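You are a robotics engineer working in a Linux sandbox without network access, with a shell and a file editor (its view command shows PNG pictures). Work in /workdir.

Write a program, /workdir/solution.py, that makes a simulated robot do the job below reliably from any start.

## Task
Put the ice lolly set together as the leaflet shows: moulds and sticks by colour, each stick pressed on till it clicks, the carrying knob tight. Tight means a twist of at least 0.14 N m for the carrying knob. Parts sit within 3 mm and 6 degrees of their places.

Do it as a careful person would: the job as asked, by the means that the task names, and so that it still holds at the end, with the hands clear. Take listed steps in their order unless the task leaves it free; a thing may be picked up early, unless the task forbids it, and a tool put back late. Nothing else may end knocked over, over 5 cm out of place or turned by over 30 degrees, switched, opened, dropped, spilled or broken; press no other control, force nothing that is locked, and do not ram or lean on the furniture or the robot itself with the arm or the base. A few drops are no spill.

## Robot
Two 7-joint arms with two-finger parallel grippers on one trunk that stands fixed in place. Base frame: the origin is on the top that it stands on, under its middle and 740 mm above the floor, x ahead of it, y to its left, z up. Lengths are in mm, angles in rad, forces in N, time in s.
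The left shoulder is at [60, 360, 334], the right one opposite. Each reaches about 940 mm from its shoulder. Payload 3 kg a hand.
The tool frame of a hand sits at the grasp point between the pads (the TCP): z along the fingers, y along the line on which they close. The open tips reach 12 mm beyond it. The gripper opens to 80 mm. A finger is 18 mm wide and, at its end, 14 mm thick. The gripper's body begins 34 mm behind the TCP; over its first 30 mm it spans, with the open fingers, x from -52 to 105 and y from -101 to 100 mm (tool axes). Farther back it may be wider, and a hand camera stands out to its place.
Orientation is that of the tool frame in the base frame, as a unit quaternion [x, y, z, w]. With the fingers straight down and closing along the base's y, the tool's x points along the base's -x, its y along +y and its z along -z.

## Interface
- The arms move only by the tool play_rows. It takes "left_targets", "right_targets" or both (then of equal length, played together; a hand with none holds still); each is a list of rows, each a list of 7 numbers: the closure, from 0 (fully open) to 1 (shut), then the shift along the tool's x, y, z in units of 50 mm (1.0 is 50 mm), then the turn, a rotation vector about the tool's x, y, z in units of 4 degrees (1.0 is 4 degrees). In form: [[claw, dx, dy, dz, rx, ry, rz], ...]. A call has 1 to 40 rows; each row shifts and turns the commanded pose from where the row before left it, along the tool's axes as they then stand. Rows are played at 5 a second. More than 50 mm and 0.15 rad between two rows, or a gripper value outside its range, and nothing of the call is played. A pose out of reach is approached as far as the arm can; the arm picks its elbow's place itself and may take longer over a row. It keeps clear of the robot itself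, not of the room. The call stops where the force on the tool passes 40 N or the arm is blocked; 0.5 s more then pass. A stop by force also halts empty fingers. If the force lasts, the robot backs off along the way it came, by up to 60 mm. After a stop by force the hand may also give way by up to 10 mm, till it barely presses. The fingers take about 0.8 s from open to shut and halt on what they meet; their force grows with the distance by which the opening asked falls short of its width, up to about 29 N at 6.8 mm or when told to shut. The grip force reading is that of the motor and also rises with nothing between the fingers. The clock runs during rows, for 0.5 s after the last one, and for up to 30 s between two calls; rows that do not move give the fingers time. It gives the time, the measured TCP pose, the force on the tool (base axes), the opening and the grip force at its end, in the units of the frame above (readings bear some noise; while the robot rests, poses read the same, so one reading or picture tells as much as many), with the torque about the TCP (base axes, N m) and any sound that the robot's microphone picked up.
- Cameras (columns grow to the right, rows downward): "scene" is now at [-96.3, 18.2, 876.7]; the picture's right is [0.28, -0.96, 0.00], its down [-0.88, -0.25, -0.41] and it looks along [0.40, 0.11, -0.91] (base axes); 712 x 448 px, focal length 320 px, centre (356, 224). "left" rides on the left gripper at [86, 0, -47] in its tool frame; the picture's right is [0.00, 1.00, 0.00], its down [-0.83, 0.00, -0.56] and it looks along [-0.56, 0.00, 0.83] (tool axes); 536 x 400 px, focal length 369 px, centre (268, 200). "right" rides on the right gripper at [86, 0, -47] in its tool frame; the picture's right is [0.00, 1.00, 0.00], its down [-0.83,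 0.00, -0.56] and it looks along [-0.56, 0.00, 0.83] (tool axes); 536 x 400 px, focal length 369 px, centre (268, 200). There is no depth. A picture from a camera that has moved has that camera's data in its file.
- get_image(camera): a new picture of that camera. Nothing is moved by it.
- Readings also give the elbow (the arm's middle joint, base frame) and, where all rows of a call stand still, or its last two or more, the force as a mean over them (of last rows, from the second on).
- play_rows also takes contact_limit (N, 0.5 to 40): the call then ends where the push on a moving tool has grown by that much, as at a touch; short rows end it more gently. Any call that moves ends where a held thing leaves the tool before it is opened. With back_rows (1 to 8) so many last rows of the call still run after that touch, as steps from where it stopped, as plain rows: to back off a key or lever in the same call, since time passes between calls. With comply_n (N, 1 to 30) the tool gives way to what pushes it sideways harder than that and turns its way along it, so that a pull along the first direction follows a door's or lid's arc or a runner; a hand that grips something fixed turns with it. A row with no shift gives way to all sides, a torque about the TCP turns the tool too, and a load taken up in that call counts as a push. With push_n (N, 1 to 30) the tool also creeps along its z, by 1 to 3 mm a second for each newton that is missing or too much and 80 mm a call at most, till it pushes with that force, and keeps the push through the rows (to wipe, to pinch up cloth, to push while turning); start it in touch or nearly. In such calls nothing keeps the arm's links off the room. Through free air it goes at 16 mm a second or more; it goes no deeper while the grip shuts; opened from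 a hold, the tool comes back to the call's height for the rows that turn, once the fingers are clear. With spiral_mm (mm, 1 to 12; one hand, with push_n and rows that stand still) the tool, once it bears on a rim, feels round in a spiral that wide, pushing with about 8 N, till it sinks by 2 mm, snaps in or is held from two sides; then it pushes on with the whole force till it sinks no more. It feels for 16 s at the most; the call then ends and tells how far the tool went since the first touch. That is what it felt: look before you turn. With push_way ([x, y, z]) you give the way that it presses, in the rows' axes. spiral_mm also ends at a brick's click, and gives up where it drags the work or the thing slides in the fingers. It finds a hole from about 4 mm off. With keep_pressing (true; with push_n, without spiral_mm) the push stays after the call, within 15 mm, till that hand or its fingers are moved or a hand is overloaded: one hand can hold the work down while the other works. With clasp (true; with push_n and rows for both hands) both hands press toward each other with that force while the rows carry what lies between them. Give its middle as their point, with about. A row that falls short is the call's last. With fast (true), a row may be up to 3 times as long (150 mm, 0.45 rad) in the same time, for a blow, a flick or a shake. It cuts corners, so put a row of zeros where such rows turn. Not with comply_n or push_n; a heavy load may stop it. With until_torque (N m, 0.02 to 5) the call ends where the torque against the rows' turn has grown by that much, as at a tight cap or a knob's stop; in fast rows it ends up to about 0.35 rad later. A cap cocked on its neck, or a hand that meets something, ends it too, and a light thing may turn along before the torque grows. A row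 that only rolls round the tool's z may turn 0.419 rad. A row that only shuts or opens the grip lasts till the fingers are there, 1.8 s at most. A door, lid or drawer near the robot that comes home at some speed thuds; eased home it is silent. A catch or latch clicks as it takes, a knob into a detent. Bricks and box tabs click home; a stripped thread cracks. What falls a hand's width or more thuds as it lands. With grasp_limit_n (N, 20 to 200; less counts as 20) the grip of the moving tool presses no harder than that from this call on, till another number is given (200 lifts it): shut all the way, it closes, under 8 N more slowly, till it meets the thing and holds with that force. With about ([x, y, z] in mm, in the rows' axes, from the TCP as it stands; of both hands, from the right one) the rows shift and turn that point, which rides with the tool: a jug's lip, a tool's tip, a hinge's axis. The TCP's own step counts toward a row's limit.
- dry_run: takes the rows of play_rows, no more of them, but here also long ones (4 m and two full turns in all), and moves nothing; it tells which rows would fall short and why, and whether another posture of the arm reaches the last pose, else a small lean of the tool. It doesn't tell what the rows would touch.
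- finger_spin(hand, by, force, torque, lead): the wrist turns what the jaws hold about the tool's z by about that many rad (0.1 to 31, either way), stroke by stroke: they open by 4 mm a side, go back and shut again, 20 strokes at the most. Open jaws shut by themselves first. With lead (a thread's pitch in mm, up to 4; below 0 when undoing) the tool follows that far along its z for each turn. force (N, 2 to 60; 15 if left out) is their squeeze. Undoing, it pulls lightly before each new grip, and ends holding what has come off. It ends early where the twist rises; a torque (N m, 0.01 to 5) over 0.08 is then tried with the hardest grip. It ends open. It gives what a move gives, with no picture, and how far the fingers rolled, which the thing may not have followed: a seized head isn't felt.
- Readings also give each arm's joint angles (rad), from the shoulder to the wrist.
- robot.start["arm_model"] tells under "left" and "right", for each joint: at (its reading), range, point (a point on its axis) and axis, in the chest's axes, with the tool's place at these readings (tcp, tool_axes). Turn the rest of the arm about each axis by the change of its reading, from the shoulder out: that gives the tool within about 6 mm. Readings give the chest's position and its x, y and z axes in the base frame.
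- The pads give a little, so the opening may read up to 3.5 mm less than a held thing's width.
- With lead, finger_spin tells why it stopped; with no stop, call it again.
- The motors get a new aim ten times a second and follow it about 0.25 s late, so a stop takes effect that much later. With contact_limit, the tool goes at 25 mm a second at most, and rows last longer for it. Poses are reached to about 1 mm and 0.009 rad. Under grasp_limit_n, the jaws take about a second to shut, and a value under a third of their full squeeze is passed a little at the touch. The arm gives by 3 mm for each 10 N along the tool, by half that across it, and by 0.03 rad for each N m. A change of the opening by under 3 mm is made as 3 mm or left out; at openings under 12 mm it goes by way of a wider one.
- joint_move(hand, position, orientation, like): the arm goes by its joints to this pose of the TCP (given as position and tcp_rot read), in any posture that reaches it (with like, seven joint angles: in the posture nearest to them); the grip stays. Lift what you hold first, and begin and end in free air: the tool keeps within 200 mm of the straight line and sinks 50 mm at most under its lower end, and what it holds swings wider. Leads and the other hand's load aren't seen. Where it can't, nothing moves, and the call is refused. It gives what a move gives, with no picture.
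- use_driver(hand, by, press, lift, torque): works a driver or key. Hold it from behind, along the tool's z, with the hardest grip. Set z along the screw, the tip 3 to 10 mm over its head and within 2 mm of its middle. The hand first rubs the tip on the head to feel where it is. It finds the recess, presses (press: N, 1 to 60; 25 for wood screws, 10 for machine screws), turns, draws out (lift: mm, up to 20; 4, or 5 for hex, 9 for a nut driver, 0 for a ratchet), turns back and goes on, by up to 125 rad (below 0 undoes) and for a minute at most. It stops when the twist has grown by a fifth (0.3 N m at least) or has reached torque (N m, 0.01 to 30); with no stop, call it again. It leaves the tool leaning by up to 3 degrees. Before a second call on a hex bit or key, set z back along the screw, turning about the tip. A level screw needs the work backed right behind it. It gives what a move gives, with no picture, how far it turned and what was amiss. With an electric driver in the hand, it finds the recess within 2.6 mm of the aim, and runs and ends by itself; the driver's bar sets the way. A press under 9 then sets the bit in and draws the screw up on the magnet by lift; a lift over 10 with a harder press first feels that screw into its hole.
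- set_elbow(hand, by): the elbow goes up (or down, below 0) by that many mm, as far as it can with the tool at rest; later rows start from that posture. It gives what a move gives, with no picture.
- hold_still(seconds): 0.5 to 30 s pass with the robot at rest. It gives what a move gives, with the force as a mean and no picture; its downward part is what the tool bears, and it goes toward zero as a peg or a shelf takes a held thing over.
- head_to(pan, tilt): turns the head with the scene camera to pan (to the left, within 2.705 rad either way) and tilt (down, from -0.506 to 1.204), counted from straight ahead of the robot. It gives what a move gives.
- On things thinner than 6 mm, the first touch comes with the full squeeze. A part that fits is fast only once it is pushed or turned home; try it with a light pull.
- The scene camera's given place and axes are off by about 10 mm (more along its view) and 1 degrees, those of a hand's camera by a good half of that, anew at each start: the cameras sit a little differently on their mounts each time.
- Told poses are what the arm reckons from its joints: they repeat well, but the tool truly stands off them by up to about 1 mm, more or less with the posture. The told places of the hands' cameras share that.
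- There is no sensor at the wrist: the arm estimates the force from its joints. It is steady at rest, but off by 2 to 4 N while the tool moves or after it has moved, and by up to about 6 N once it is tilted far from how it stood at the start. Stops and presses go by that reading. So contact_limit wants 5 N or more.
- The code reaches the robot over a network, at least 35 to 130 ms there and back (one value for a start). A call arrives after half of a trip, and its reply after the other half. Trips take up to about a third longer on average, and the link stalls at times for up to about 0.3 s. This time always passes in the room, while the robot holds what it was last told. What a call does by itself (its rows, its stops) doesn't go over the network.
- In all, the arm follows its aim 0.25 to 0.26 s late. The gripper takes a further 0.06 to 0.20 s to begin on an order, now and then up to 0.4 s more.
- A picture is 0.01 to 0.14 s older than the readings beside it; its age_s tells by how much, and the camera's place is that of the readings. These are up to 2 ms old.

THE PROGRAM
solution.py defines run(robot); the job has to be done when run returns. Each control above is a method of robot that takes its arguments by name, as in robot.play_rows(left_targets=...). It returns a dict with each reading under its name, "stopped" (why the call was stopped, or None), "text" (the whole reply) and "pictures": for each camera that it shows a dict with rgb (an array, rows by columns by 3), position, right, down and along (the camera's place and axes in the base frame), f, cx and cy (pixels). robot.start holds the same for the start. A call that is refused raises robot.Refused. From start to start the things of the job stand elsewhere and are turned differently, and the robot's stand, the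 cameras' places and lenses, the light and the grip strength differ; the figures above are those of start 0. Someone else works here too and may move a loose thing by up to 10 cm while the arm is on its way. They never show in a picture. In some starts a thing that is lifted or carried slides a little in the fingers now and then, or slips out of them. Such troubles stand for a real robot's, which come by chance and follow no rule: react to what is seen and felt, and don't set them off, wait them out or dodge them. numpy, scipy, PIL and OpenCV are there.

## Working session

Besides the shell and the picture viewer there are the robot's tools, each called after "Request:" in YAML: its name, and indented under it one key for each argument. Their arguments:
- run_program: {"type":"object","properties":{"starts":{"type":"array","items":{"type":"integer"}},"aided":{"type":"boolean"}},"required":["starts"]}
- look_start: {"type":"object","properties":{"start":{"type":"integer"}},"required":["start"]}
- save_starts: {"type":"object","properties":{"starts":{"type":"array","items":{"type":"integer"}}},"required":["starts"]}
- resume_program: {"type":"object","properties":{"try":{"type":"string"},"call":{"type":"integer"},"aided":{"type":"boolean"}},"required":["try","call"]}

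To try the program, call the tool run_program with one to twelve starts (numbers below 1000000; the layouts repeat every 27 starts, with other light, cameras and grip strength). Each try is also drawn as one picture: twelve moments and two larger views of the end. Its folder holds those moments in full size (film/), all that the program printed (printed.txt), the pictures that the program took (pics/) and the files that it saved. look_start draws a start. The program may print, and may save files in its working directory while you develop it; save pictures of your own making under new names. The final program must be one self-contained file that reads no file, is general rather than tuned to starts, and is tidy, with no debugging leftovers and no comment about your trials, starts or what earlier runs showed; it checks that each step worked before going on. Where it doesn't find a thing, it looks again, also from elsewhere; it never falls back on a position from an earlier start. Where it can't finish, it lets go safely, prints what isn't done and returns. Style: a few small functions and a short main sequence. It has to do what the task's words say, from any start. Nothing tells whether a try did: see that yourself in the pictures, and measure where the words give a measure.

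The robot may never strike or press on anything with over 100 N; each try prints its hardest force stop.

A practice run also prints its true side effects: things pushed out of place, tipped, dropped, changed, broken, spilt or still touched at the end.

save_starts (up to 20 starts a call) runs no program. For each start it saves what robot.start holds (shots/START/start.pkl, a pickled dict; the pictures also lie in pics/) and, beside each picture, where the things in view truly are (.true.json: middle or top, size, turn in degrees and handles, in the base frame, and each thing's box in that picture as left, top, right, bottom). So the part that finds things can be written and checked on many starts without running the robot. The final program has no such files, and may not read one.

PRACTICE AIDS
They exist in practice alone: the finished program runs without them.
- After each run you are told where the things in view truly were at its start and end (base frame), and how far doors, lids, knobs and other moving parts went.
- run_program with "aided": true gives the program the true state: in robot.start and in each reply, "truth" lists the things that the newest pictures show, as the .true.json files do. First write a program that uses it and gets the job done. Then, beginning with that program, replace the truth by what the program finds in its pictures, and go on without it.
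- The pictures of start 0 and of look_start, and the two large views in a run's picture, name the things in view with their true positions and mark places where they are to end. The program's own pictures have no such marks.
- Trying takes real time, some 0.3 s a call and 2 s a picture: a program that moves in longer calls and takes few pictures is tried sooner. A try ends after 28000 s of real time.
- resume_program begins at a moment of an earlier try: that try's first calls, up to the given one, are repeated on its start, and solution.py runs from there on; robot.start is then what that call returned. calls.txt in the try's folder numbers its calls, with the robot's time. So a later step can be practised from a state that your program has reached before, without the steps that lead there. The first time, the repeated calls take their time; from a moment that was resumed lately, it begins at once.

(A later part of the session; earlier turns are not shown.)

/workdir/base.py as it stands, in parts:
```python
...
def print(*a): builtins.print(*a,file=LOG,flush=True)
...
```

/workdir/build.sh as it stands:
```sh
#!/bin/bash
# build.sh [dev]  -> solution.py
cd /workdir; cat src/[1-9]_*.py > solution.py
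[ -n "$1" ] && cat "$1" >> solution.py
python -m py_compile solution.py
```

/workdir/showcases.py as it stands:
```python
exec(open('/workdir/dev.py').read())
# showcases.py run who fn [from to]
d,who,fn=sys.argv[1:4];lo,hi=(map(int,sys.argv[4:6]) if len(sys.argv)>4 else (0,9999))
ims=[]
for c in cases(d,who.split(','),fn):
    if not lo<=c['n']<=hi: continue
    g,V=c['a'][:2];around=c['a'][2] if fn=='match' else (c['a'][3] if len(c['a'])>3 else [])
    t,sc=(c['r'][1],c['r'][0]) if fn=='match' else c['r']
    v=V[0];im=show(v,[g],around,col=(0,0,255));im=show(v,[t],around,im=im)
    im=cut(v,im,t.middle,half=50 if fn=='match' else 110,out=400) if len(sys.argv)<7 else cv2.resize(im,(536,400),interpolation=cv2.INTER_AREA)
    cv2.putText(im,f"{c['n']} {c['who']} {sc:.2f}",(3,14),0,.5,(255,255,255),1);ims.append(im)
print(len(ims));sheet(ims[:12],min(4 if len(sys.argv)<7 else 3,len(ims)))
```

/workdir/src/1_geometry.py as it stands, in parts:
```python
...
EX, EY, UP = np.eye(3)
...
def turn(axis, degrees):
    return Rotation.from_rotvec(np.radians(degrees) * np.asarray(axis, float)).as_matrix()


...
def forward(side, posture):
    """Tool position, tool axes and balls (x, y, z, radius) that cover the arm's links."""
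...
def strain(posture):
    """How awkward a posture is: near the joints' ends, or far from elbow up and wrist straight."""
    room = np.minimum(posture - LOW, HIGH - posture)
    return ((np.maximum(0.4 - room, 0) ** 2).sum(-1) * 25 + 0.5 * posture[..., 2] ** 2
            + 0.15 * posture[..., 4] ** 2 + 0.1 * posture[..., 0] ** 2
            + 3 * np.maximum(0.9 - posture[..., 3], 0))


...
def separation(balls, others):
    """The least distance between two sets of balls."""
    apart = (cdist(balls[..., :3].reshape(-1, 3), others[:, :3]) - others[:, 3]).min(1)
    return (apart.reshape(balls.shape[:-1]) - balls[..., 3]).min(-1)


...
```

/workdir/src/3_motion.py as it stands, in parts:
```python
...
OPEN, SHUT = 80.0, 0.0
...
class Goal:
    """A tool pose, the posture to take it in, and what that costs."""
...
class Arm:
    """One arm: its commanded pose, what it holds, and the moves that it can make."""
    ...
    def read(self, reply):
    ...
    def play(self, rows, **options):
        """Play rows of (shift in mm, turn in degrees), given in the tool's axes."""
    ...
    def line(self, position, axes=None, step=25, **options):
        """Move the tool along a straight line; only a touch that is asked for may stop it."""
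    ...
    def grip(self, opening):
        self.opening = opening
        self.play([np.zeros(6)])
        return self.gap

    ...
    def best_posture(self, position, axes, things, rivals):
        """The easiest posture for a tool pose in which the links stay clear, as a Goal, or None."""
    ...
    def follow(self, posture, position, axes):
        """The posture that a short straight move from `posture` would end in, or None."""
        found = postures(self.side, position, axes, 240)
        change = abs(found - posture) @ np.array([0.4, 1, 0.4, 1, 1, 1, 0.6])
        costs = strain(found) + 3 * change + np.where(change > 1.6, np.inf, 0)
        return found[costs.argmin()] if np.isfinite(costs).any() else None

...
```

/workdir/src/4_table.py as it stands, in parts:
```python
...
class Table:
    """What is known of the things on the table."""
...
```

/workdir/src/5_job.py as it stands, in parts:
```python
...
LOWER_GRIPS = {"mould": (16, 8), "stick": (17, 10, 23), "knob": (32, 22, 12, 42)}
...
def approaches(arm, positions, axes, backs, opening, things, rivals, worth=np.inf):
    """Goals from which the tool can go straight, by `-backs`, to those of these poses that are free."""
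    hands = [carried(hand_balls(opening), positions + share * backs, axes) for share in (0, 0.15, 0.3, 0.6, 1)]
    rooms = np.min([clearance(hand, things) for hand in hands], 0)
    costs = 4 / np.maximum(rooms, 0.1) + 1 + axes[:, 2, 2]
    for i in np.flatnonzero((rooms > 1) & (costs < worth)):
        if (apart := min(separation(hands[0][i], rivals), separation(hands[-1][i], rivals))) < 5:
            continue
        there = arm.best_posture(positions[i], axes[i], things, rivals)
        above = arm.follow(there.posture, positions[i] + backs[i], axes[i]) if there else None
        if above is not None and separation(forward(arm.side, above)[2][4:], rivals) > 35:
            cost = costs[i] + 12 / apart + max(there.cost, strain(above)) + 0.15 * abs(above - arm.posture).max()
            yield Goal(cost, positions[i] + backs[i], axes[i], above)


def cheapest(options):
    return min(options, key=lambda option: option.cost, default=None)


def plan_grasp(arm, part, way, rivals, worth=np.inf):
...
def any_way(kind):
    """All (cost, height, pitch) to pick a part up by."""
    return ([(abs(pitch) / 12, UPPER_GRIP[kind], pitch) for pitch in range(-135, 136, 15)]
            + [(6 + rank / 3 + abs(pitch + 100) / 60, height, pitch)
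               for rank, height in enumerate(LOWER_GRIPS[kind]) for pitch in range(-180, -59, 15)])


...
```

```bash
cd /workdir && python - <<'E'
import re
s=open('src/5_job.py').read()
old=s[s.index("    for i in np.flatnonzero((rooms > 1) & (costs < worth)):"):s.index("def cheapest")]
new='''    for i in np.flatnonzero((rooms > 1) & (costs < worth)):
        apart = min(separation(hands[0][i], rivals), separation(hands[-1][i], rivals))
        there = arm.best_posture(positions[i], axes[i], things, rivals) if apart > 1 else None
        above = arm.follow(there.posture, positions[i] + backs[i], axes[i]) if there else None
        if above is None:
            continue
        links_apart = separation(forward(arm.side, above)[2][4:], rivals)
        if links_apart > 20:
            crowding = 12 / apart + max(40 - links_apart, 0) / 4
            effort = max(there.cost, strain(above)) + 0.15 * abs(above - arm.posture).max()
            yield Goal(costs[i] + crowding + effort, positions[i] + backs[i], axes[i], above)


'''
s=s.replace(old,new)
s=s.replace('''for rank, height in enumerate(LOWER_GRIPS[kind]) for pitch in range(-180, -59, 15)])''','''for rank, height in enumerate(LOWER_GRIPS[kind]) for pitch in np.arange(-180, -44, 7.5)])''')
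open('src/5_job.py','w').write(s)
E
time python test_plan.py
```

```text
014_start0 mb:r30/4.5 (4s) mg:r30/6.4 (5s) mp:r-15/3.3  my:r-15/4.4  mw:r-15/3.3  mr:r0/1.6  sb:l0/3.3  sg:r30/5.5 (5s) sp:l0/2.2  sy:r15/3.1  sw:l0/2.6  sr:l-15/4.6  kg:l-97.5/8.2[h32 z20 meet 1.4]  
014_start38 mb:r0/3.1  mg:r0/1.4  mp:l15/2.8  my:r-15/3.1  mw:r0/1.4  mr:r0/1.4  sb:l-82.5/12.9d7[h23 z43 meet 1.4] (11s) sg:r0/2.3  sp:r0/1.7  sy:r0/1.6  sw:r0/1.6  sr:l-97.5/7.1[h17 z22 meet 1.3]  kg:l-97.5/9.9d7[h22 z6 meet 1.2] (6s) 
014_start45 mb:r0/1.2  mg:r0/1.4  mp:r0/1.5  my:r15/3.2  mw:r0/2.1  mr:l15/3.3  sb:l0/1.7  sg:l0/1.7  sp:l0/1.9  sy:l0/1.7  sw:r-97.5/6.9[h17 z25 meet 1.3]  sr:l-67.5/13.0d7[h23 z8 meet 2.4] (6s) kg:l-75.0/9.2d4[h32 z8 meet 1.6] (4s) 
014_start22 mb:r0/1.4  mg:r0/2.1  mp:r0/1.4  my:r0/2.8  mw:r0/1.4  mr:r0/1.4  sb:l0/1.7  sg:l0/1.7  sp:l0/1.7  sy:l0/1.7  sw:r-127.5/8.2[h17 z14 meet 1.4]  sr:l-112.5/8.5[h10 z15 meet 1.3]  kg:r-97.5/9.3d4[h12 z6 meet 1.2] (5s) 
014_start53 mb:l0/1.6  mg:r0/1.3  mp:r0/2.1  my:r0/1.5  mw:r0/1.4  mr:r0/1.4  sb:l0/1.6  sg:l0/1.6  sp:r0/1.6  sy:l0/1.6  sw:r30/4.6  sr:l-105.0/7.3[h17 z14 meet 1.2]  kg:l-15/7.9d4  
014_start15 mb:r0/3.8  mg:r0/2.1  mp:r30/6.2 (4s) my:r-30/6.0  mw:r-15/5.8 (3s) mr:r0/2.9  sb:l15/4.6 (4s) sg:l-15/4.0  sp:l15/4.1  sy:l-97.5/7.8[h17 z22 meet 1.4]  sw:l0/2.3  sr:l0/2.1  kg:r-15/3.1  
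real	1m54.262s
user	1m52.324s
sys	0m0.693s
```

```bash
cd /workdir && ./build.sh devlog.py
```

```text
(no output)
```

Request:
run_program:
  starts: [0,11,18,15]
  aided: true

```text
start 0: the program ran to its end; ended at 214 s after 101 calls; force stops 0; side effects: none; picture: runs/021_start0/film.png
truly, at the start (base frame, mm): ice lolly stand middle [193.0, 59.0, 32.0], turned 103.0 degrees; red lolly mould middle [299.0, 304.0, 42.0], turned -94.0 degrees; yellow lolly mould middle [223.0, 379.0, 42.0], turned -94.0 degrees; green lolly mould middle [214.0, 239.0, 42.0], turned -94.0 degrees; blue lolly mould middle [294.0, 234.0, 42.0], turned -94.0 degrees; purple lolly mould middle [303.0, 374.0, 42.0], turned -94.0 degrees; white lolly mould middle [219.0, 309.0, 42.0], turned -94.0 degrees; red lolly stick middle [212.0, -248.0, 43.0], turned -171.0 degrees; yellow lolly stick middle [341.0, -116.0, 46.0], turned -91.0 degrees; green lolly stick middle [260.0, -184.0, 46.0], turned -91.0 degrees; blue lolly stick middle [261.0, -114.0, 46.0], turned -91.0 degrees; purple lolly stick middle [340.0, -186.0, 46.0], turned -91.0 degrees; white lolly stick middle [338.0, -256.0, 46.0], turned -91.0 degrees; carrying knob middle [419.0, 350.0, 22.0], turned -138.0 degrees; bread crumbs canister middle [750.0, -100.0, 285.0], turned 19.0 degrees; rice vinegar bottle middle [750.0, 250.0, 320.0], turned -11.0 degrees
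truly, at the end (base frame, mm): ice lolly stand middle [193.0, 59.0, 32.0], turned 103.0 degrees; red lolly mould middle [299.0, 304.0, 42.0], turned -94.0 degrees; yellow lolly mould middle [223.0, 379.0, 42.0], turned -94.0 degrees; green lolly mould middle [214.0, 239.0, 42.0], turned -94.0 degrees; blue lolly mould middle [294.0, -410.0, 16.0], turned -121.0 degrees; purple lolly mould middle [303.0, 374.0, 42.0], turned -94.0 degrees; white lolly mould middle [219.0, 309.0, 42.0], turned -94.0 degrees; red lolly stick middle [212.0, -248.0, 43.0], turned -171.0 degrees; yellow lolly stick middle [341.0, -116.0, 46.0], turned -91.0 degrees; green lolly stick middle [260.0, -184.0, 46.0], turned -91.0 degrees; blue lolly stick middle [261.0, -114.0, 46.0], turned -91.0 degrees; purple lolly stick middle [340.0, -186.0, 46.0], turned -91.0 degrees; white lolly stick middle [338.0, -256.0, 46.0], turned -91.0 degrees; carrying knob middle [419.0, 350.0, 22.0], turned -139.0 degrees
setback: the stand is not where it was
setback: the blue mould slipped out of the fingers
setback: the stand is not where it was
setback: the stand is not where it was
not done: blue mould, green mould, purple mould, yellow mould, white mould, red mould, blue stick, green stick, purple stick, yellow stick, white stick, red stick, grey knob

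start 11: the program ran to its end; ended at 731 s after 341 calls; force stops 0; side effects: none; picture: runs/021_start11/film.png
truly, at the start (base frame, mm): ice lolly stand middle [281.0, 127.0, 32.0], turned 90.0 degrees; red lolly mould middle [410.0, 340.0, 42.0], turned -90.0 degrees; yellow lolly mould middle [330.0, 410.0, 42.0], turned -90.0 degrees; green lolly mould middle [330.0, 270.0, 42.0], turned -90.0 degrees; blue lolly mould middle [410.0, 270.0, 42.0], turned -90.0 degrees; purple lolly mould middle [410.0, 410.0, 42.0], turned -90.0 degrees; white lolly mould middle [330.0, 340.0, 42.0], turned -90.0 degrees; red lolly stick middle [455.0, -271.0, 23.0], turned 5.0 degrees; yellow lolly stick middle [475.0, -32.0, 44.0], turned -53.0 degrees; green lolly stick middle [350.0, -120.0, 46.0], turned -90.0 degrees; blue lolly stick middle [288.0, -11.0, 24.0], turned -175.0 degrees; purple lolly stick middle [430.0, -120.0, 46.0], turned -90.0 degrees; white lolly stick middle [430.0, -190.0, 46.0], turned -90.0 degrees; carrying knob middle [511.0, 370.0, 24.0], turned 58.0 degrees; bread crumbs canister middle [850.0, -50.0, 285.0], turned 19.0 degrees; mould holder middle [405.0, 340.0, 15.0], turned -90.0 degrees
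truly, at the end (base frame, mm): ice lolly stand middle [282.0, 127.0, 32.0], turned 86.0 degrees; yellow lolly mould middle [286.0, 189.0, 50.0], turned -115.0 degrees; green lolly mould middle [230.0, 163.0, 50.0], turned -73.0 degrees; blue lolly mould middle [226.0, 100.0, 50.0], turned -56.0 degrees; purple lolly mould middle [277.0, 66.0, 50.0], turned 165.0 degrees; white lolly mould middle [333.0, 93.0, 50.0], turned -125.0 degrees; red lolly stick middle [338.0, 155.0, 83.0], turned 159.0 degrees; yellow lolly stick middle [286.0, 189.0, 83.0], turned 14.0 degrees; green lolly stick middle [230.0, 163.0, 83.0], turned -34.0 degrees; blue lolly stick middle [226.0, 100.0, 83.0], turned 23.0 degrees; purple lolly stick middle [277.0, 66.0, 83.0], turned -55.0 degrees; white lolly stick middle [333.0, 93.0, 83.0], turned -84.0 degrees; carrying knob middle [282.0, 127.0, 91.0], turned 77.0 degrees
the set is put together

start 18: the program ran to its end; ended at 533 s after 343 calls; force stops 0; side effects: none; picture: runs/021_start18/film.png
truly, at the start (base frame, mm): ice lolly stand middle [278.0, -44.0, 32.0], turned -84.0 degrees; red lolly mould middle [349.0, 224.0, 42.0], turned -95.0 degrees; yellow lolly mould middle [276.0, 301.0, 42.0], turned -95.0 degrees; green lolly mould middle [263.0, 161.0, 42.0], turned -95.0 degrees; blue lolly mould middle [343.0, 154.0, 42.0], turned -95.0 degrees; purple lolly mould middle [355.0, 293.0, 42.0], turned -95.0 degrees; white lolly mould middle [269.0, 231.0, 42.0], turned -95.0 degrees; red lolly stick middle [202.0, -343.0, 18.0], turned 73.0 degrees; yellow lolly stick middle [380.0, -200.0, 46.0], turned -90.0 degrees; green lolly stick middle [300.0, -270.0, 46.0], turned -90.0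 degrees; blue lolly stick middle [300.0, -200.0, 46.0], turned -90.0 degrees; purple lolly stick middle [380.0, -270.0, 46.0], turned -90.0 degrees; white lolly stick middle [422.0, -439.0, 24.0], turned -27.0 degrees; carrying knob middle [427.0, 259.0, 31.0], turned 130.0 degrees; ice lolly set leaflet middle [565.0, -40.0, 133.0], turned -90.0 degrees; stick holder middle [340.0, -270.0, 22.0], turned -90.0 degrees
truly, at the end (base frame, mm): ice lolly stand middle [278.0, -44.0, 32.0], turned -84.0 degrees; red lolly mould middle [228.0, -81.0, 50.0], turned -135.0 degrees; yellow lolly mould middle [285.0, -106.0, 50.0], turned -85.0 degrees; green lolly mould middle [335.0, -69.0, 50.0], turned -105.0 degrees; blue lolly mould middle [329.0, -8.0, 50.0], turned -124.0 degrees; purple lolly mould middle [272.0, 17.0, 50.0], turned -165.0 degrees; white lolly mould middle [222.0, -19.0, 50.0], turned -38.0 degrees; red lolly stick middle [202.0, -343.0, 18.0], turned 73.0 degrees; yellow lolly stick middle [285.0, -106.0, 83.0], turned -80.0 degrees; green lolly stick middle [335.0, -69.0, 83.0], turned -110.0 degrees; blue lolly stick middle [329.0, -8.0, 83.0], turned -99.0 degrees; purple lolly stick middle [272.0, 17.0, 83.0], turned -80.0 degrees; white lolly stick middle [222.0, -19.0, 83.0], turned -16.0 degrees; carrying knob middle [431.0, 262.0, 31.0], turned 65.0 degrees
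setback: the white mould slipped out of the fingers
setback: the left arm found no way
setback: the left arm found no way
setback: the left arm found no way
not done: red stick, grey knob

start 15: the program ran to its end; ended at 720 s after 339 calls; force stops 0; side effects: none; picture: runs/021_start15/film.png
truly, at the start (base frame, mm): ice lolly stand middle [193.0, 19.0, 32.0], turned -10.0 degrees; red lolly mould middle [282.0, 281.0, 42.0], turned -80.0 degrees; yellow lolly mould middle [192.0, 336.0, 42.0], turned -80.0 degrees; green lolly mould middle [215.0, 198.0, 42.0], turned -80.0 degrees; blue lolly mould middle [294.0, 212.0, 42.0], turned -80.0 degrees; purple lolly mould middle [271.0, 350.0, 42.0], turned -80.0 degrees; white lolly mould middle [204.0, 267.0, 42.0], turned -80.0 degrees; red lolly stick middle [262.0, -339.0, 46.0], turned 156.0 degrees; yellow lolly stick middle [336.0, -96.0, 24.0], turned -161.0 degrees; green lolly stick middle [204.0, -256.0, 45.0], turned 108.0 degrees; blue lolly stick middle [250.0, -159.0, 46.0], turned -91.0 degrees; purple lolly stick middle [328.0, -231.0, 46.0], turned -91.0 degrees; white lolly stick middle [327.0, -301.0, 46.0], turned -91.0 degrees; carrying knob middle [351.0, 292.0, 57.0], turned -80.0 degrees; bread crumbs canister middle [750.0, -150.0, 285.0], turned 19.0 degrees; rice vinegar bottle middle [750.0, 200.0, 320.0], turned -11.0 degrees
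truly, at the end (base frame, mm): ice lolly stand middle [192.0, 12.0, 32.0], turned -30.0 degrees; red lolly mould middle [192.0, -51.0, 50.0], turned -58.0 degrees; yellow lolly mould middle [246.0, -19.0, 50.0], turned -39.0 degrees; green lolly mould middle [246.0, 43.0, 50.0], turned -170.0 degrees; blue lolly mould middle [192.0, 74.0, 50.0], turned -61.0 degrees; white lolly mould middle [139.0, -20.0, 50.0], turned -88.0 degrees; red lolly stick middle [192.0, -51.0, 83.0], turned 117.0 degrees; yellow lolly stick middle [246.0, -19.0, 83.0], turned 15.0 degrees; green lolly stick middle [246.0, 43.0, 83.0], turned 0.0 degrees; blue lolly stick middle [192.0, 74.0, 83.0], turned -169.0 degrees; purple lolly stick middle [139.0, 43.0, 83.0], turned -149.0 degrees; white lolly stick middle [139.0, -20.0, 83.0], turned -142.0 degrees; carrying knob middle [192.0, 12.0, 91.0], turned -28.0 degrees
setback: the stand is not where it was
the set is put together
```

```bash
cd /workdir && cut -c1-230 runs/021_start0/log.txt; echo; grep -n "measure_twist\|finger_spin\|setback\|!!" runs/021_start1[15]/log.txt | cut -c1-330
```

```text
[ 10    14] find_block -> leaflet [516.1  51.3   0. ] -0 
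[ 16    24] calibrate -> left [ 2.4 -2.1 -6.2  0.2  0.2 -0.1] stand [192.   59.1   0. ] 103.6 | err [-1.   0.1] 0.6 
[ 24    40] find_block -> leaflet [517.9  57.1   0. ] 0 
[ 30    48] calibrate -> right [-1.1 -3.  -4.3  0.1  0.4  0.4] stand [192.6  60.9   0. ] 103.6 | err [-0.4  1.9] 0.6 
[ 30    48] find_block -> leaflet [515.6  53.3   0. ] 0 
[ 30    48] find_block -> mould holder [293.  304.6   0. ] -94 
[ 30    48] find_block -> stick holder [ 300.1 -184.4    0. ] -1 
[ 30    48] take_stock -> missing [] stand [192.2  59.7   0. ] 103.6 | err [-0.8  0.7] 0.6 
      carrying knob [418.4 350.   23.4] 98
      red stick [ 212.1 -247.7   42.7] 13 (15s)
[ 30    48] advance ======== ('mould', 'blue')
[ 30    48] choose_grasp -> right h66 pitch -30 d0 open 55 cost 4.5 z [-3.2  3.9 -8.6] (4s)
[ 33    72] see_again -> blue mould mid [292.3 236.6  41.4] tilt 0.0 | err [-1.7  2.6 -0.6] true tilt 0 score 0.50 
[ 36    77] close_on -> gap 36.8 at [292.4 236.3  70.4] 
[ 39    81] see_held -> held [35.2 -1.4 53.7] [-28.4   0.7 -49.8] scores 0.47 0.61 blue mould mid [150.9  18.4 189.6] tilt 0.7 | err [0.9 1.4 1.6] true tilt 1 
[ 39    81] !! see_stand the stand is not where it was
[ 41    84]     joint_move right {} [211.6  17.5 395.2] gap 0.0 F [ 0.  -0.9  1.4] stopped (right hand): the held thing left the tool; the commanded pose is now the measured one thud
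[ 41    84] !! survey the blue mould slipped out of the fingers
[ 57   108] find_block -> leaflet [515.7  64.2   0. ] 0 
[ 57   108] find_block -> mould holder [293.3 304.4   0. ] -4 
[ 57   108] find_block -> stick holder [ 300.2 -184.2    0. ] -1 
[ 57   108] take_stock -> missing [] stand [192.6  59.8   0. ] 103.6 | err [-0.4  0.8] 0.6 
      blue mould [170.5  41.3  38.4] 70
      carrying knob [418.6 349.9  23.5] 97
      red stick [ 211.4 -247.4   41.8] 10 (11s)
[ 57   108] advance ======== ('mould', 'blue')
[ 61   127] see_again -> blue mould mid [170.3  42.3  38. ] tilt 67.2 | err [-0.7  1.3  1. ] true tilt 67 score 0.48 
[ 61   127] choose_grasp -> left h66 pitch 75 d4 open 55 cost 13.6 z [-1.2  0.7 -9.9] (7s)
[ 67   145] see_again -> blue mould mid [170.6  40.3  37.6] tilt 67.1 | err [-0.4 -0.7  0.6] true tilt 67 score 0.54 
[ 70   150] close_on -> gap 36.1 at [147.3  51.   52.7] 
[ 75   158] see_held -> held [-64.4  -0.   21.7] [ 55.1  -0.  -15.7] scores 0.57 0.56 blue mould mid [148.3  16.8 186.5] tilt 1.0 | err [ 1.3 -0.2 -0.5] true tilt 0 
[ 75   158] !! see_stand the stand is not where it was
[ 90   180] find_block -> leaflet [515.6  64.2   0. ] 0 
[ 90   180] find_block -> mould holder [293.1 304.4   0. ] -4 
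[ 90   180] find_block -> stick holder [ 300.3 -184.1    0. ] -1 
[ 90   180] take_stock -> missing [] stand [192.5  59.8   0. ] 103.6 | err [-0.5  0.8] 0.6 
      carrying knob [418.4 349.9  23.6] 97
      red stick [ 211.5 -247.5   41.8] 11 (11s)
[ 90   180] advance ======== ('mould', 'blue')
[ 93   197] see_held -> held [-64.   -0.1  21.3] [ 55.3  -0.1 -14.9] scores 0.56 0.57 blue mould mid [147.7  17.5 187.9] tilt 0.9 | err [ 1.7  0.5 -0.1] true tilt 1 
[ 93   197] !! see_stand the stand is not where it was
[101   214] end, cpu 55

runs/021_start11/log.txt:187:[323   581]     finger_spin right {'by': 14, 'force': 15, 'torque': 0.25, 'lead': 1.25} [281.2 126.9 124.7] gap 55.2 F [-0.7 -1.8 -1.3]  
runs/021_start11/log.txt:189:[324   645]     finger_spin right {'by': 14, 'force': 15, 'torque': 0.25, 'lead': 1.25} [281.5 128.  122.1] gap 55.2 F [-1.4 -1.3 -1.6]  
runs/021_start11/log.txt:191:[325   697]     finger_spin right {'by': 14, 'force': 15, 'torque': 0.25, 'lead': 1.25} [281.8 127.3 119.5] gap 55.5 F [-1.6 -0.3  0.6] the twist at the wrist rose to the torque asked for 
runs/021_start11/log.txt:193:[331   705] measure_twist -> 0.53 
runs/021_start15/log.txt:188:[288   513]     finger_spin left {'by': 14, 'force': 15, 'torque': 0.25, 'lead': 1.25} [191.8  11.3 128.3] gap 55.4 F [ 0.  -0.7 -1.7]  
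runs/021_start15/log.txt:190:[289   576]     finger_spin left {'by': 14, 'force': 15, 'torque': 0.25, 'lead': 1.25} [191.3  11.8 125.7] gap 55.4 F [ 0.2 -1.5 -1.9]  
runs/021_start15/log.txt:192:[290   628]     finger_spin left {'by': 14, 'force': 15, 'torque': 0.25, 'lead': 1.25} [191.7  11.6 124.5] gap 55.4 F [-0.1 -2.1 -1.2] the twist at the wrist rose to the torque asked for 
runs/021_start15/log.txt:194:[296   635] measure_twist -> 0.26 
runs/021_start15/log.txt:195:[299   638] !! see_stand the stand is not where it was
runs/021_start15/log.txt:204:[323   688]     finger_spin left {'by': 14, 'force': 15, 'torque': 0.25, 'lead': 1.25} [192.3  12.  124.9] gap 55.4 F [ 0.5 -0.8  0. ] the twist at the wrist rose to the torque asked for 
runs/021_start15/log.txt:206:[329   695] measure_twist -> 0.20 
```

```bash
cd /workdir && tail -60 runs/021_start18/log.txt | cut -c1-250
```

```text
[234   365] see_again -> white stick mid [ 423.4 -438.6   24.8] tilt 119.1 | err [1.4 0.4 0.8] true tilt 119 score 0.58 
[234   365] choose_grasp -> right h17 pitch -97.5 d0 open 24 cost 7.0 z [-4.  -0.9 -9.1] 
[237   369] see_again -> white stick mid [ 423.7 -438.4   25.3] tilt 118.8 | err [1.7 0.6 1.3] true tilt 119 score 0.55 
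[240   373] close_on -> gap 4.7 at [ 410.2 -450.4   35.4] 
[241   375] hand_over right
[250   388] close_on -> gap 14.8 at [397.8   4.  390.7] 
[253   393] hand_over -> score 0.38 white stick mid [397.9 -14.6 372.3] tilt 45.1 | err [-1.1  3.4  2.3] true tilt 45 
[255   395] see_held -> held [ 0.4 -0.2 64.4] [  0.1   0.4 -57.3] scores 0.22 0.22 white stick mid [221.  -17.5 186.8] tilt 0.4 | err [-1.   1.5  3.8] true tilt 1 
[255   395] see_stand -> [278.3 -43.3   0.7] 276.0 | err [0.3 0.7] 0.0 edges 0.52 
[257   397] see_held -> held [ 0.5 -0.5 64.5] [ -0.    0.6 -57.3] scores 0.24 0.25 white stick mid [221.3 -18.3 139.7] tilt 0.3 | err [-0.7  1.7  3.7] true tilt 0 
[257   397] see_stand -> [278.2 -43.6   1.3] 276.0 | err [0.2 0.4] -0.0 edges 0.50 
[260   402]     play_rows left {'push_n': 8} [222.3 -19.5 114.1] gap 14.8 F [-2.4 -0.1  7.7]  
[260   402] press -> True foot z 49.6 
[261   405]     play_rows left {'push_n': 14} [222.4 -19.8 113.1] gap 14.8 F [-4.2  1.6 15.2]  snap
[261   405] press -> True foot z 48.6 
[264   408] see_stand -> [278.6 -43.6   0.9] 275.9 | err [0.6 0.4] -0.1 edges 0.51 
[264   408] check_seat -> True score 0.43 white stick mid [221.3 -17.8  86. ] tilt 0.5 | err [-0.7  1.2  3. ] true tilt 0 
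[264   408] advance ======== ('stick', 'red')
[268   415] see_again -> red stick mid [ 202.8 -341.6   19.6] tilt 65.0 | err [0.8 1.4 1.6] true tilt 65 score 0.59 
[268   415] choose_grasp -> left h23 pitch -67.5 d7 open 24 cost 12.9 z [-0.6 -1.  -9.9] (6s)
[269   422]    REFUSED joint_move left [ 222. -335.  110.] it found no way there; nothing moved
[270   424]    REFUSED joint_move left [ 222. -335.  110.] it found no way there; nothing moved
[270   424]    REFUSED joint_move left [ 222. -335.  110.] it found no way there; nothing moved
[271   425]    REFUSED joint_move left [ 222. -335.  110.] it found no way there; nothing moved
[271   425]    REFUSED joint_move left [ 222. -335.  110.] it found no way there; nothing moved
[272   426]    REFUSED joint_move left [ 222. -335.  110.] it found no way there; nothing moved
[272   426] !! take the left arm found no way
[287   448] find_block -> leaflet [566.7 -38.9   0. ] 0 
[287   448] find_block -> mould holder [344.4 224.9   0. ] -5 
[287   448] find_block -> stick holder [ 340.6 -269.     0. ] 0 
[287   448] take_stock -> missing [] stand [278.9 -43.2   0. ] 276.0 | err [0.9 0.8] -0.0 
      red stick [ 202.3 -342.    18.9] 67
      carrying knob [431.5 263.5  30.9] 81 (6s)
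[287   448] advance ======== ('stick', 'red')
[293   465] see_again -> red stick mid [ 202.7 -341.5   20. ] tilt 64.9 | err [0.7 1.5 2. ] true tilt 65 score 0.60 
[293   465] choose_grasp -> left h23 pitch -67.5 d7 open 24 cost 14.4 z [-0.6 -1.  -9.9] (6s)
[294   473]    REFUSED joint_move left [ 222. -334.  110.] it found no way there; nothing moved
[295   474]    REFUSED joint_move left [ 222. -334.  110.] it found no way there; nothing moved
[295   474]    REFUSED joint_move left [ 222. -334.  110.] it found no way there; nothing moved
[296   475]    REFUSED joint_move left [ 222. -334.  110.] it found no way there; nothing moved
[296   475]    REFUSED joint_move left [ 222. -334.  110.] it found no way there; nothing moved
[297   477]    REFUSED joint_move left [ 222. -334.  110.] it found no way there; nothing moved
[297   477] !! take the left arm found no way
[312   498] find_block -> leaflet [566.6 -39.1   0. ] 0 
[312   498] find_block -> mould holder [344.3 225.    0. ] 85 
[312   498] find_block -> stick holder [ 340.5 -268.9    0. ] 0 
[312   498] take_stock -> missing [] stand [278.7 -43.1   0. ] 276.0 | err [0.7 0.9] 0.0 
      red stick [ 202.  -341.9   18.4] 67
      carrying knob [431.3 263.5  31.4] 81 (7s)
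[312   498] advance ======== ('stick', 'red')
[318   517] see_again -> red stick mid [ 202.8 -341.8   19.7] tilt 64.9 | err [0.8 1.2 1.7] true tilt 65 score 0.60 
[318   517] choose_grasp -> left h17 pitch -60.0 d7 open 24 cost 15.7 z [ 0.6 -1.2 -9.9] (5s)
[319   524]    REFUSED joint_move left [ 215. -334.  107.] it found no way there; nothing moved
[320   526]    REFUSED joint_move left [ 215. -334.  107.] it found no way there; nothing moved
[320   526]    REFUSED joint_move left [ 215. -334.  107.] it found no way there; nothing moved
[321   527]    REFUSED joint_move left [ 215. -334.  107.] it found no way there; nothing moved
[321   527]    REFUSED joint_move left [ 215. -334.  107.] it found no way there; nothing moved
[322   528]    REFUSED joint_move left [ 215. -334.  107.] it found no way there; nothing moved
[322   528] !! take the left arm found no way
[324   533] end, cpu 92
```

```bash
cd /workdir && sed -n 178,215p runs/021_start15/log.txt | cut -c1-420; echo; sed -n 176,200p runs/021_start11/log.txt | cut -c1-420; ls runs/021_start15; python showcases.py 021_start0 aim refine 0 999 full
```

```text
[274   439] see_held -> held [19.3  0.6 72.6] [-15.4  -0.3 -55.2] scores 0.48 0.48 carrying knob mid [192.6  11.3 120. ] tilt 0.3 | err [ 0.6 -0.7  0. ] true tilt 1 
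[274   439] see_stand -> [192.9  11.9   1.8] 348.0 | err [ 1.9 -0.1] 0.0 edges 0.50 
[277   443]     play_rows right {'push_n': 8} [193.   11.9 133.1] gap 36.0 F [-2.4 -3.2  7.3]  
[277   443] press -> True foot z 58.0 
[280   446] see_stand -> [193.3  11.3   1.7] 348.4 | err [ 1.3 -0.7] 0.4 edges 0.56 
[280   446] check_seat -> False score 0.43 carrying knob mid [193.2  11.6  99.7] tilt 0.3 | err [ 1.2 -0.4  0.7] true tilt 0 
[280   446] advance ======== ('knob', 'grey')
[280   446] choose_grasp -> left h75 pitch 0 d0 open 56 cost 3.3 z [  0.  -0. -10.] 
[284   455] see_again -> carrying knob mid [192.   11.3  98.6] tilt 0.0 | err [ 0.  -0.7 -0.4] true tilt 0 score 0.51 
[287   459] close_on -> gap 36.0 at [191.5  11.6 132.2] 
[288   513]     finger_spin left {'by': 14, 'force': 15, 'torque': 0.25, 'lead': 1.25} [191.8  11.3 128.3] gap 55.4 F [ 0.  -0.7 -1.7]  
[288   513]        {'t': 512.6, 'fingers rolled': 13.998, 'strokes': 6}
[289   576]     finger_spin left {'by': 14, 'force': 15, 'torque': 0.25, 'lead': 1.25} [191.3  11.8 125.7] gap 55.4 F [ 0.2 -1.5 -1.9]  
[289   576]        {'t': 575.6, 'fingers rolled': 13.998, 'strokes': 6}
[290   628]     finger_spin left {'by': 14, 'force': 15, 'torque': 0.25, 'lead': 1.25} [191.7  11.6 124.5] gap 55.4 F [-0.1 -2.1 -1.2] the twist at the wrist rose to the torque asked for 
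[290   628]        {'t': 627.8, 'fingers rolled': 9.687, 'strokes': 6}
[296   635] measure_twist -> 0.26 
[299   638] !! see_stand the stand is not where it was
[315   660] find_block -> leaflet [517.   10.2   0. ] 0 
[315   660] find_block -> mould holder [278.2 279.7   0. ] 10 
[315   660] find_block -> stick holder [ 289.1 -230.4    0. ] -1 
[315   660] take_stock -> missing [] stand [193.2  11.7   0. ] 333.9 | err [ 1.2 -0.3] -0.1  (4s)
[315   660] advance ======== ('knob', 'grey')
[315   660] choose_grasp -> left h75 pitch 0 d0 open 56 cost 3.3 z [ -0.1   0.1 -10. ] 
[319   672] see_again -> carrying knob mid [192.3  11.9  91. ] tilt 0.0 | err [ 0.3 -0.1 -0. ] true tilt 0 score 0.44 
[322   676] close_on -> gap 36.0 at [191.9  11.9 124.9] 
[323   688]     finger_spin left {'by': 14, 'force': 15, 'torque': 0.25, 'lead': 1.25} [192.3  12.  124.9] gap 55.4 F [ 0.5 -0.8  0. ] the twist at the wrist rose to the torque asked for 
[323   688]        {'t': 687.8, 'fingers rolled': 0.017, 'strokes': 2}
[329   695] measure_twist -> 0.20 
[332   698] see_stand -> [192.7  12.2   1.7] 330.2 | err [0.7 0.2] 0.2 edges 0.62 
[332   698] check_seat -> True score 0.43 carrying knob mid [192.5  12.2  91.3] tilt 0.5 | err [0.5 0.2 0.3] true tilt 0 
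[338   709] see_stand -> [192.9  11.5   0.6] 330.1 | err [ 0.9 -0.5] 0.1 edges 0.61 
[338   709] check_seat -> True score 0.62 blue stick mid [192.8  73.8  84. ] tilt 0.3 | err [ 0.8 -0.2  1. ] true tilt 0 
[338   709] see_stand -> [192.9  11.6   0.6] 330.1 | err [ 0.9 -0.4] 0.1 edges 0.60 
[338   709] check_seat -> True score 0.68 green stick mid [246.5  42.7  83.9] tilt 0.3 | err [ 0.5 -0.3  0.9] true tilt 0 
[338   709] see_stand -> [192.9  11.5   0.6] 330.1 | err [ 0.9 -0.5] 0.1 edges 0.61 
[338   709] check_seat -> True score 0.57 purple stick mid [139.1  42.6  83.7] tilt 0.1 | err [ 0.1 -0.4  0.7] true tilt 0 
[338   709] see_stand -> [192.9  11.5   0.6] 330.1 | err [ 0.9 -0.5] 0.1 edges 0.61 

[308   508] see_stand -> [280.9 126.6   1.3] 90.0 | err [-0.1 -0.4] -0.0 edges 0.60 
[310   510] see_held -> held [ 1.2  1.9 74.7] [ -1.8  -1.2 -57.3] scores 0.54 0.55 carrying knob mid [280.8 127.4 120.2] tilt 0.3 | err [-0.2  0.4  0.2] true tilt 0 
[310   510] see_stand -> [280.9 126.9   1.6] 90.1 | err [-0.1 -0.1] 0.1 edges 0.54 
[313   515]     play_rows right {'push_n': 8} [281.1 126.7 132.4] gap 36.0 F [-1.7 -1.5  8.7]  
[313   515] press -> True foot z 57.7 
[316   518] see_stand -> [281.2 126.8   1.7] 90.0 | err [ 0.2 -0.2] -0.0 edges 0.58 
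[316   518] check_seat -> False score 0.48 carrying knob mid [280.9 127.1  98.6] tilt 0.5 | err [-0.1  0.1 -0.4] true tilt 0 
[316   518] advance ======== ('knob', 'grey')
[316   518] choose_grasp -> right h75 pitch 0 d0 open 56 cost 1.2 z [  0.1  -0.1 -10. ] 
[319   521] see_again -> carrying knob mid [280.9 128.1  97.3] tilt 0.0 | err [-0.1  1.1 -1.7] true tilt 0 score 0.46 
[322   526] close_on -> gap 36.0 at [281.3 127.4 128. ] 
[323   581]     finger_spin right {'by': 14, 'force': 15, 'torque': 0.25, 'lead': 1.25} [281.2 126.9 124.7] gap 55.2 F [-0.7 -1.8 -1.3]  
[323   581]        {'t': 581.1, 'fingers rolled': 13.998, 'strokes': 6}
[324   645]     finger_spin right {'by': 14, 'force': 15, 'torque': 0.25, 'lead': 1.25} [281.5 128.  122.1] gap 55.2 F [-1.4 -1.3 -1.6]  
[324   645]        {'t': 645.2, 'fingers rolled': 13.998, 'strokes': 6}
[325   697]     finger_spin right {'by': 14, 'force': 15, 'torque': 0.25, 'lead': 1.25} [281.8 127.3 119.5] gap 55.5 F [-1.6 -0.3  0.6] the twist at the wrist rose to the torque asked for 
[325   697]        {'t': 696.7, 'fingers rolled': 9.687, 'strokes': 6}
[331   705] measure_twist -> 0.53 
[334   708] see_stand -> [281.1 127.6   1.2] 85.8 | err [-0.9  0.6] -0.2 edges 0.56 
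[334   708] check_seat -> True score 0.43 carrying knob mid [280.8 127.5  91.6] tilt 0.2 | err [-1.2  0.5  0.6] true tilt 0 
[340   720] see_stand -> [281.1 127.6   0.4] 85.8 | err [-0.9  0.6] -0.2 edges 0.59 
[340   720] check_seat -> True score 0.57 blue stick mid [225.  100.2  83.6] tilt 0.3 | err [-1.   0.2  0.6] true tilt 0 
[340   720] see_stand -> [281.1 127.5   0.3] 85.8 | err [-0.9  0.5] -0.2 edges 0.59 
[340   720] check_seat -> True score 0.56 green stick mid [229.9 162.7  83.8] tilt 0.4 | err [-0.1 -0.3  0.8] true tilt 0 
[340   720] see_stand -> [281.1 127.5   0.2] 85.8 | err [-0.9  0.5] -0.2 edges 0.58 
calls.txt
cases.pkl
film
film.png
log.txt
pics
printed.txt
solution.py
0Traceback (most recent call last):
  File "/workdir/showcases.py", line 12, in <module>
    print(len(ims));sheet(ims[:12],min(4 if len(sys.argv)<7 else 3,len(ims)))
                    ~~~~~^^^^^^^^^^^^^^^^^^^^^^^^^^^^^^^^^^^^^^^^^^^^^^^^^^^^
  File "<string>", line 19, in sheet
ZeroDivisionError: integer modulo by zero
```

```bash
cd /workdir && python showcases.py 021_start0 see_stand refine 0 999 full
```

```text
3
```

View /workdir/v/a.png

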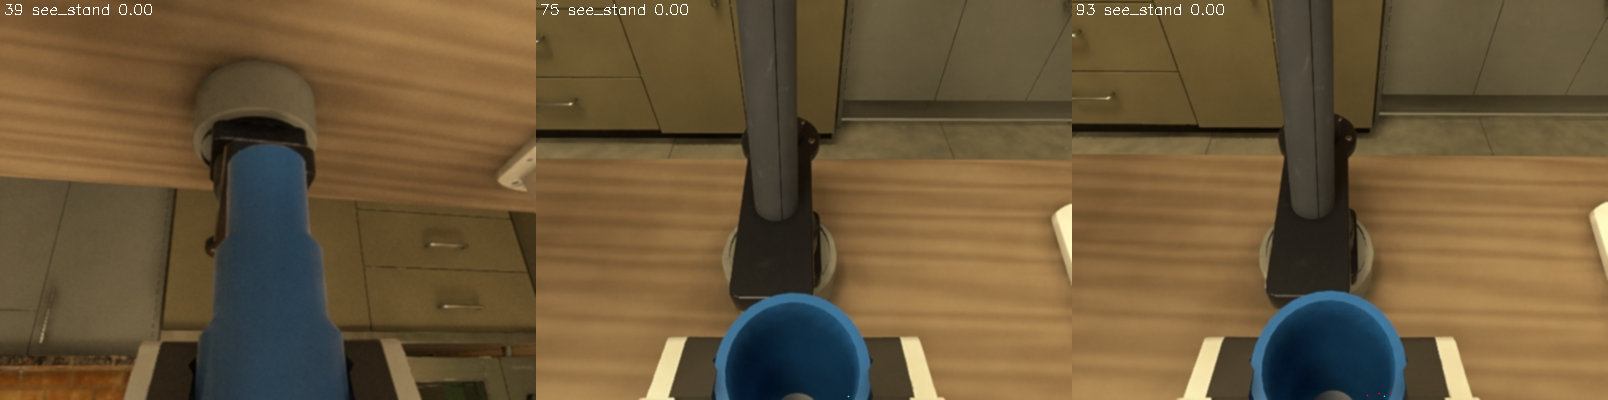

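```bash
cd /workdir && sed -n 285,293p runs/021_start15/calls.txt | cut -c1-200; cat > exp_twist.py <<'E'

np.set_printoptions(precision=2,suppress=True,linewidth=200)
def run(robot):
    table=Table();arms=L,R=Arm(robot,'left',table),Arm(robot,'right',table);L.other,R.other=R,L
    arm=L;s=arm.side
    def yaw():
        r=robot.get_image(camera=s);T=r['truth']['things'] if isinstance(r['truth'],dict) else r['truth']
        return [(t['name'][-5:],t['yaw'],t['centre'][2]) for t in T if t['name'] in('ice lolly stand','carrying knob')]
    def tz():
        r=arm.read(robot.hold_still(seconds=1));return np.array([r[s+'_wrist_torque'][2],r[s+'_force'][2]])
    print(yaw())
    for _ in range(6):
        r=arm.read(robot.finger_spin(hand=s,by=14,force=15,torque=0.12,lead=1.25));arm.position,arm.axes=arm.measured
        print(r['fingers rolled'],r['stopped'],yaw())
        if r['stopped']: break
    for rep in range(3):
        op=arm.gap;arm.opening=op
        arm.line(arm.position,arm.axes@turn(UP,-8));arm.grip(SHUT)
        arm.play([np.zeros(6)]*6,push_n=10,keep_pressing=True);a=tz()
        r=arm.play([[0,0,0,0,0,1]]*8,push_n=10,keep_pressing=True);b=tz();y=yaw()
        arm.grip(op);c=tz()
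        print(a,b,c,r['stopped'],r.get('heard'),y,arm.measured[0])
E
./build.sh exp_twist.py
```

```text
285 456.2 s play_rows
286 458.1 s play_rows
287 459.1 s play_rows
288 512.6 s finger_spin
289 575.6 s finger_spin
290 627.8 s finger_spin
291 628.8 s play_rows
292 630.4 s play_rows
293 631.4 s play_rows
```

Request:
resume_program:
  try: "runs/021_start15"
  call: 287
  aided: true

```text
start 15: the program ran to its end; ended at 663 s after 34 calls; force stops 0; side effects: none; picture: runs/022_start15/film.png
truly, at the start (base frame, mm): ice lolly stand middle [193.0, 19.0, 32.0], turned -10.0 degrees; red lolly mould middle [282.0, 281.0, 42.0], turned -80.0 degrees; yellow lolly mould middle [192.0, 336.0, 42.0], turned -80.0 degrees; green lolly mould middle [215.0, 198.0, 42.0], turned -80.0 degrees; blue lolly mould middle [294.0, 212.0, 42.0], turned -80.0 degrees; purple lolly mould middle [271.0, 350.0, 42.0], turned -80.0 degrees; white lolly mould middle [204.0, 267.0, 42.0], turned -80.0 degrees; red lolly stick middle [262.0, -339.0, 46.0], turned 156.0 degrees; yellow lolly stick middle [336.0, -96.0, 24.0], turned -161.0 degrees; green lolly stick middle [204.0, -256.0, 45.0], turned 108.0 degrees; blue lolly stick middle [250.0, -159.0, 46.0], turned -91.0 degrees; purple lolly stick middle [328.0, -231.0, 46.0], turned -91.0 degrees; white lolly stick middle [327.0, -301.0, 46.0], turned -91.0 degrees; carrying knob middle [351.0, 292.0, 57.0], turned -80.0 degrees; bread crumbs canister middle [750.0, -150.0, 285.0], turned 19.0 degrees; rice vinegar bottle middle [750.0, 200.0, 320.0], turned -11.0 degrees
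truly, at the end (base frame, mm): ice lolly stand middle [192.0, 12.0, 32.0], turned -13.0 degrees; red lolly mould middle [211.0, -48.0, 50.0], turned -41.0 degrees; yellow lolly mould middle [252.0, -2.0, 50.0], turned -22.0 degrees; green lolly mould middle [234.0, 57.0, 50.0], turned -152.0 degrees; blue lolly mould middle [173.0, 71.0, 50.0], turned -43.0 degrees; purple lolly mould middle [132.0, 25.0, 50.0], turned -10.0 degrees; white lolly mould middle [151.0, -35.0, 50.0], turned -71.0 degrees; red lolly stick middle [211.0, -48.0, 83.0], turned 135.0 degrees; yellow lolly stick middle [252.0, -2.0, 83.0], turned 32.0 degrees; green lolly stick middle [234.0, 57.0, 83.0], turned 17.0 degrees; blue lolly stick middle [173.0, 71.0, 83.0], turned -152.0 degrees; purple lolly stick middle [132.0, 25.0, 83.0], turned -132.0 degrees; white lolly stick middle [151.0, -35.0, 83.0], turned -125.0 degrees; carrying knob middle [192.0, 12.0, 91.0], turned -11.0 degrees; stick holder middle [288.0, -230.0, 22.0], turned -91.0 degrees; mould holder middle [277.0, 280.0, 15.0], turned -80.0 degrees
[('stand', -12.0, 32.0), (' knob', -10.0, 99.0)]
13.998 None [('stand', -12.0, 32.0), (' knob', -93.0, 96.0)]
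13.998 None [('stand', -12.0, 32.0), (' knob', -175.0, 93.0)]
9.233 the twist at the wrist rose to the torque asked for [('stand', -12.0, 32.0), (' knob', 1.0, 91.0)]
[-0.14 10.6 ] [-0.03  7.7 ] [-0.29  1.3 ] None None [('stand', -12.0, 32.0), (' knob', -7.0, 91.0)] [191.2  11.9 121.5]
[-0.24  9.8 ] [0.64 9.6 ] [-0.16  1.1 ] None None [('stand', -12.0, 32.0), (' knob', -10.0, 91.0)] [191.4  12.2 117.9]
[-0.12 10.5 ] [ 0.7 11.5] [-0.21 -0.7 ] None None [('stand', -13.0, 32.0), (' knob', -11.0, 91.0)] [191.1  11.7 113.4]
```

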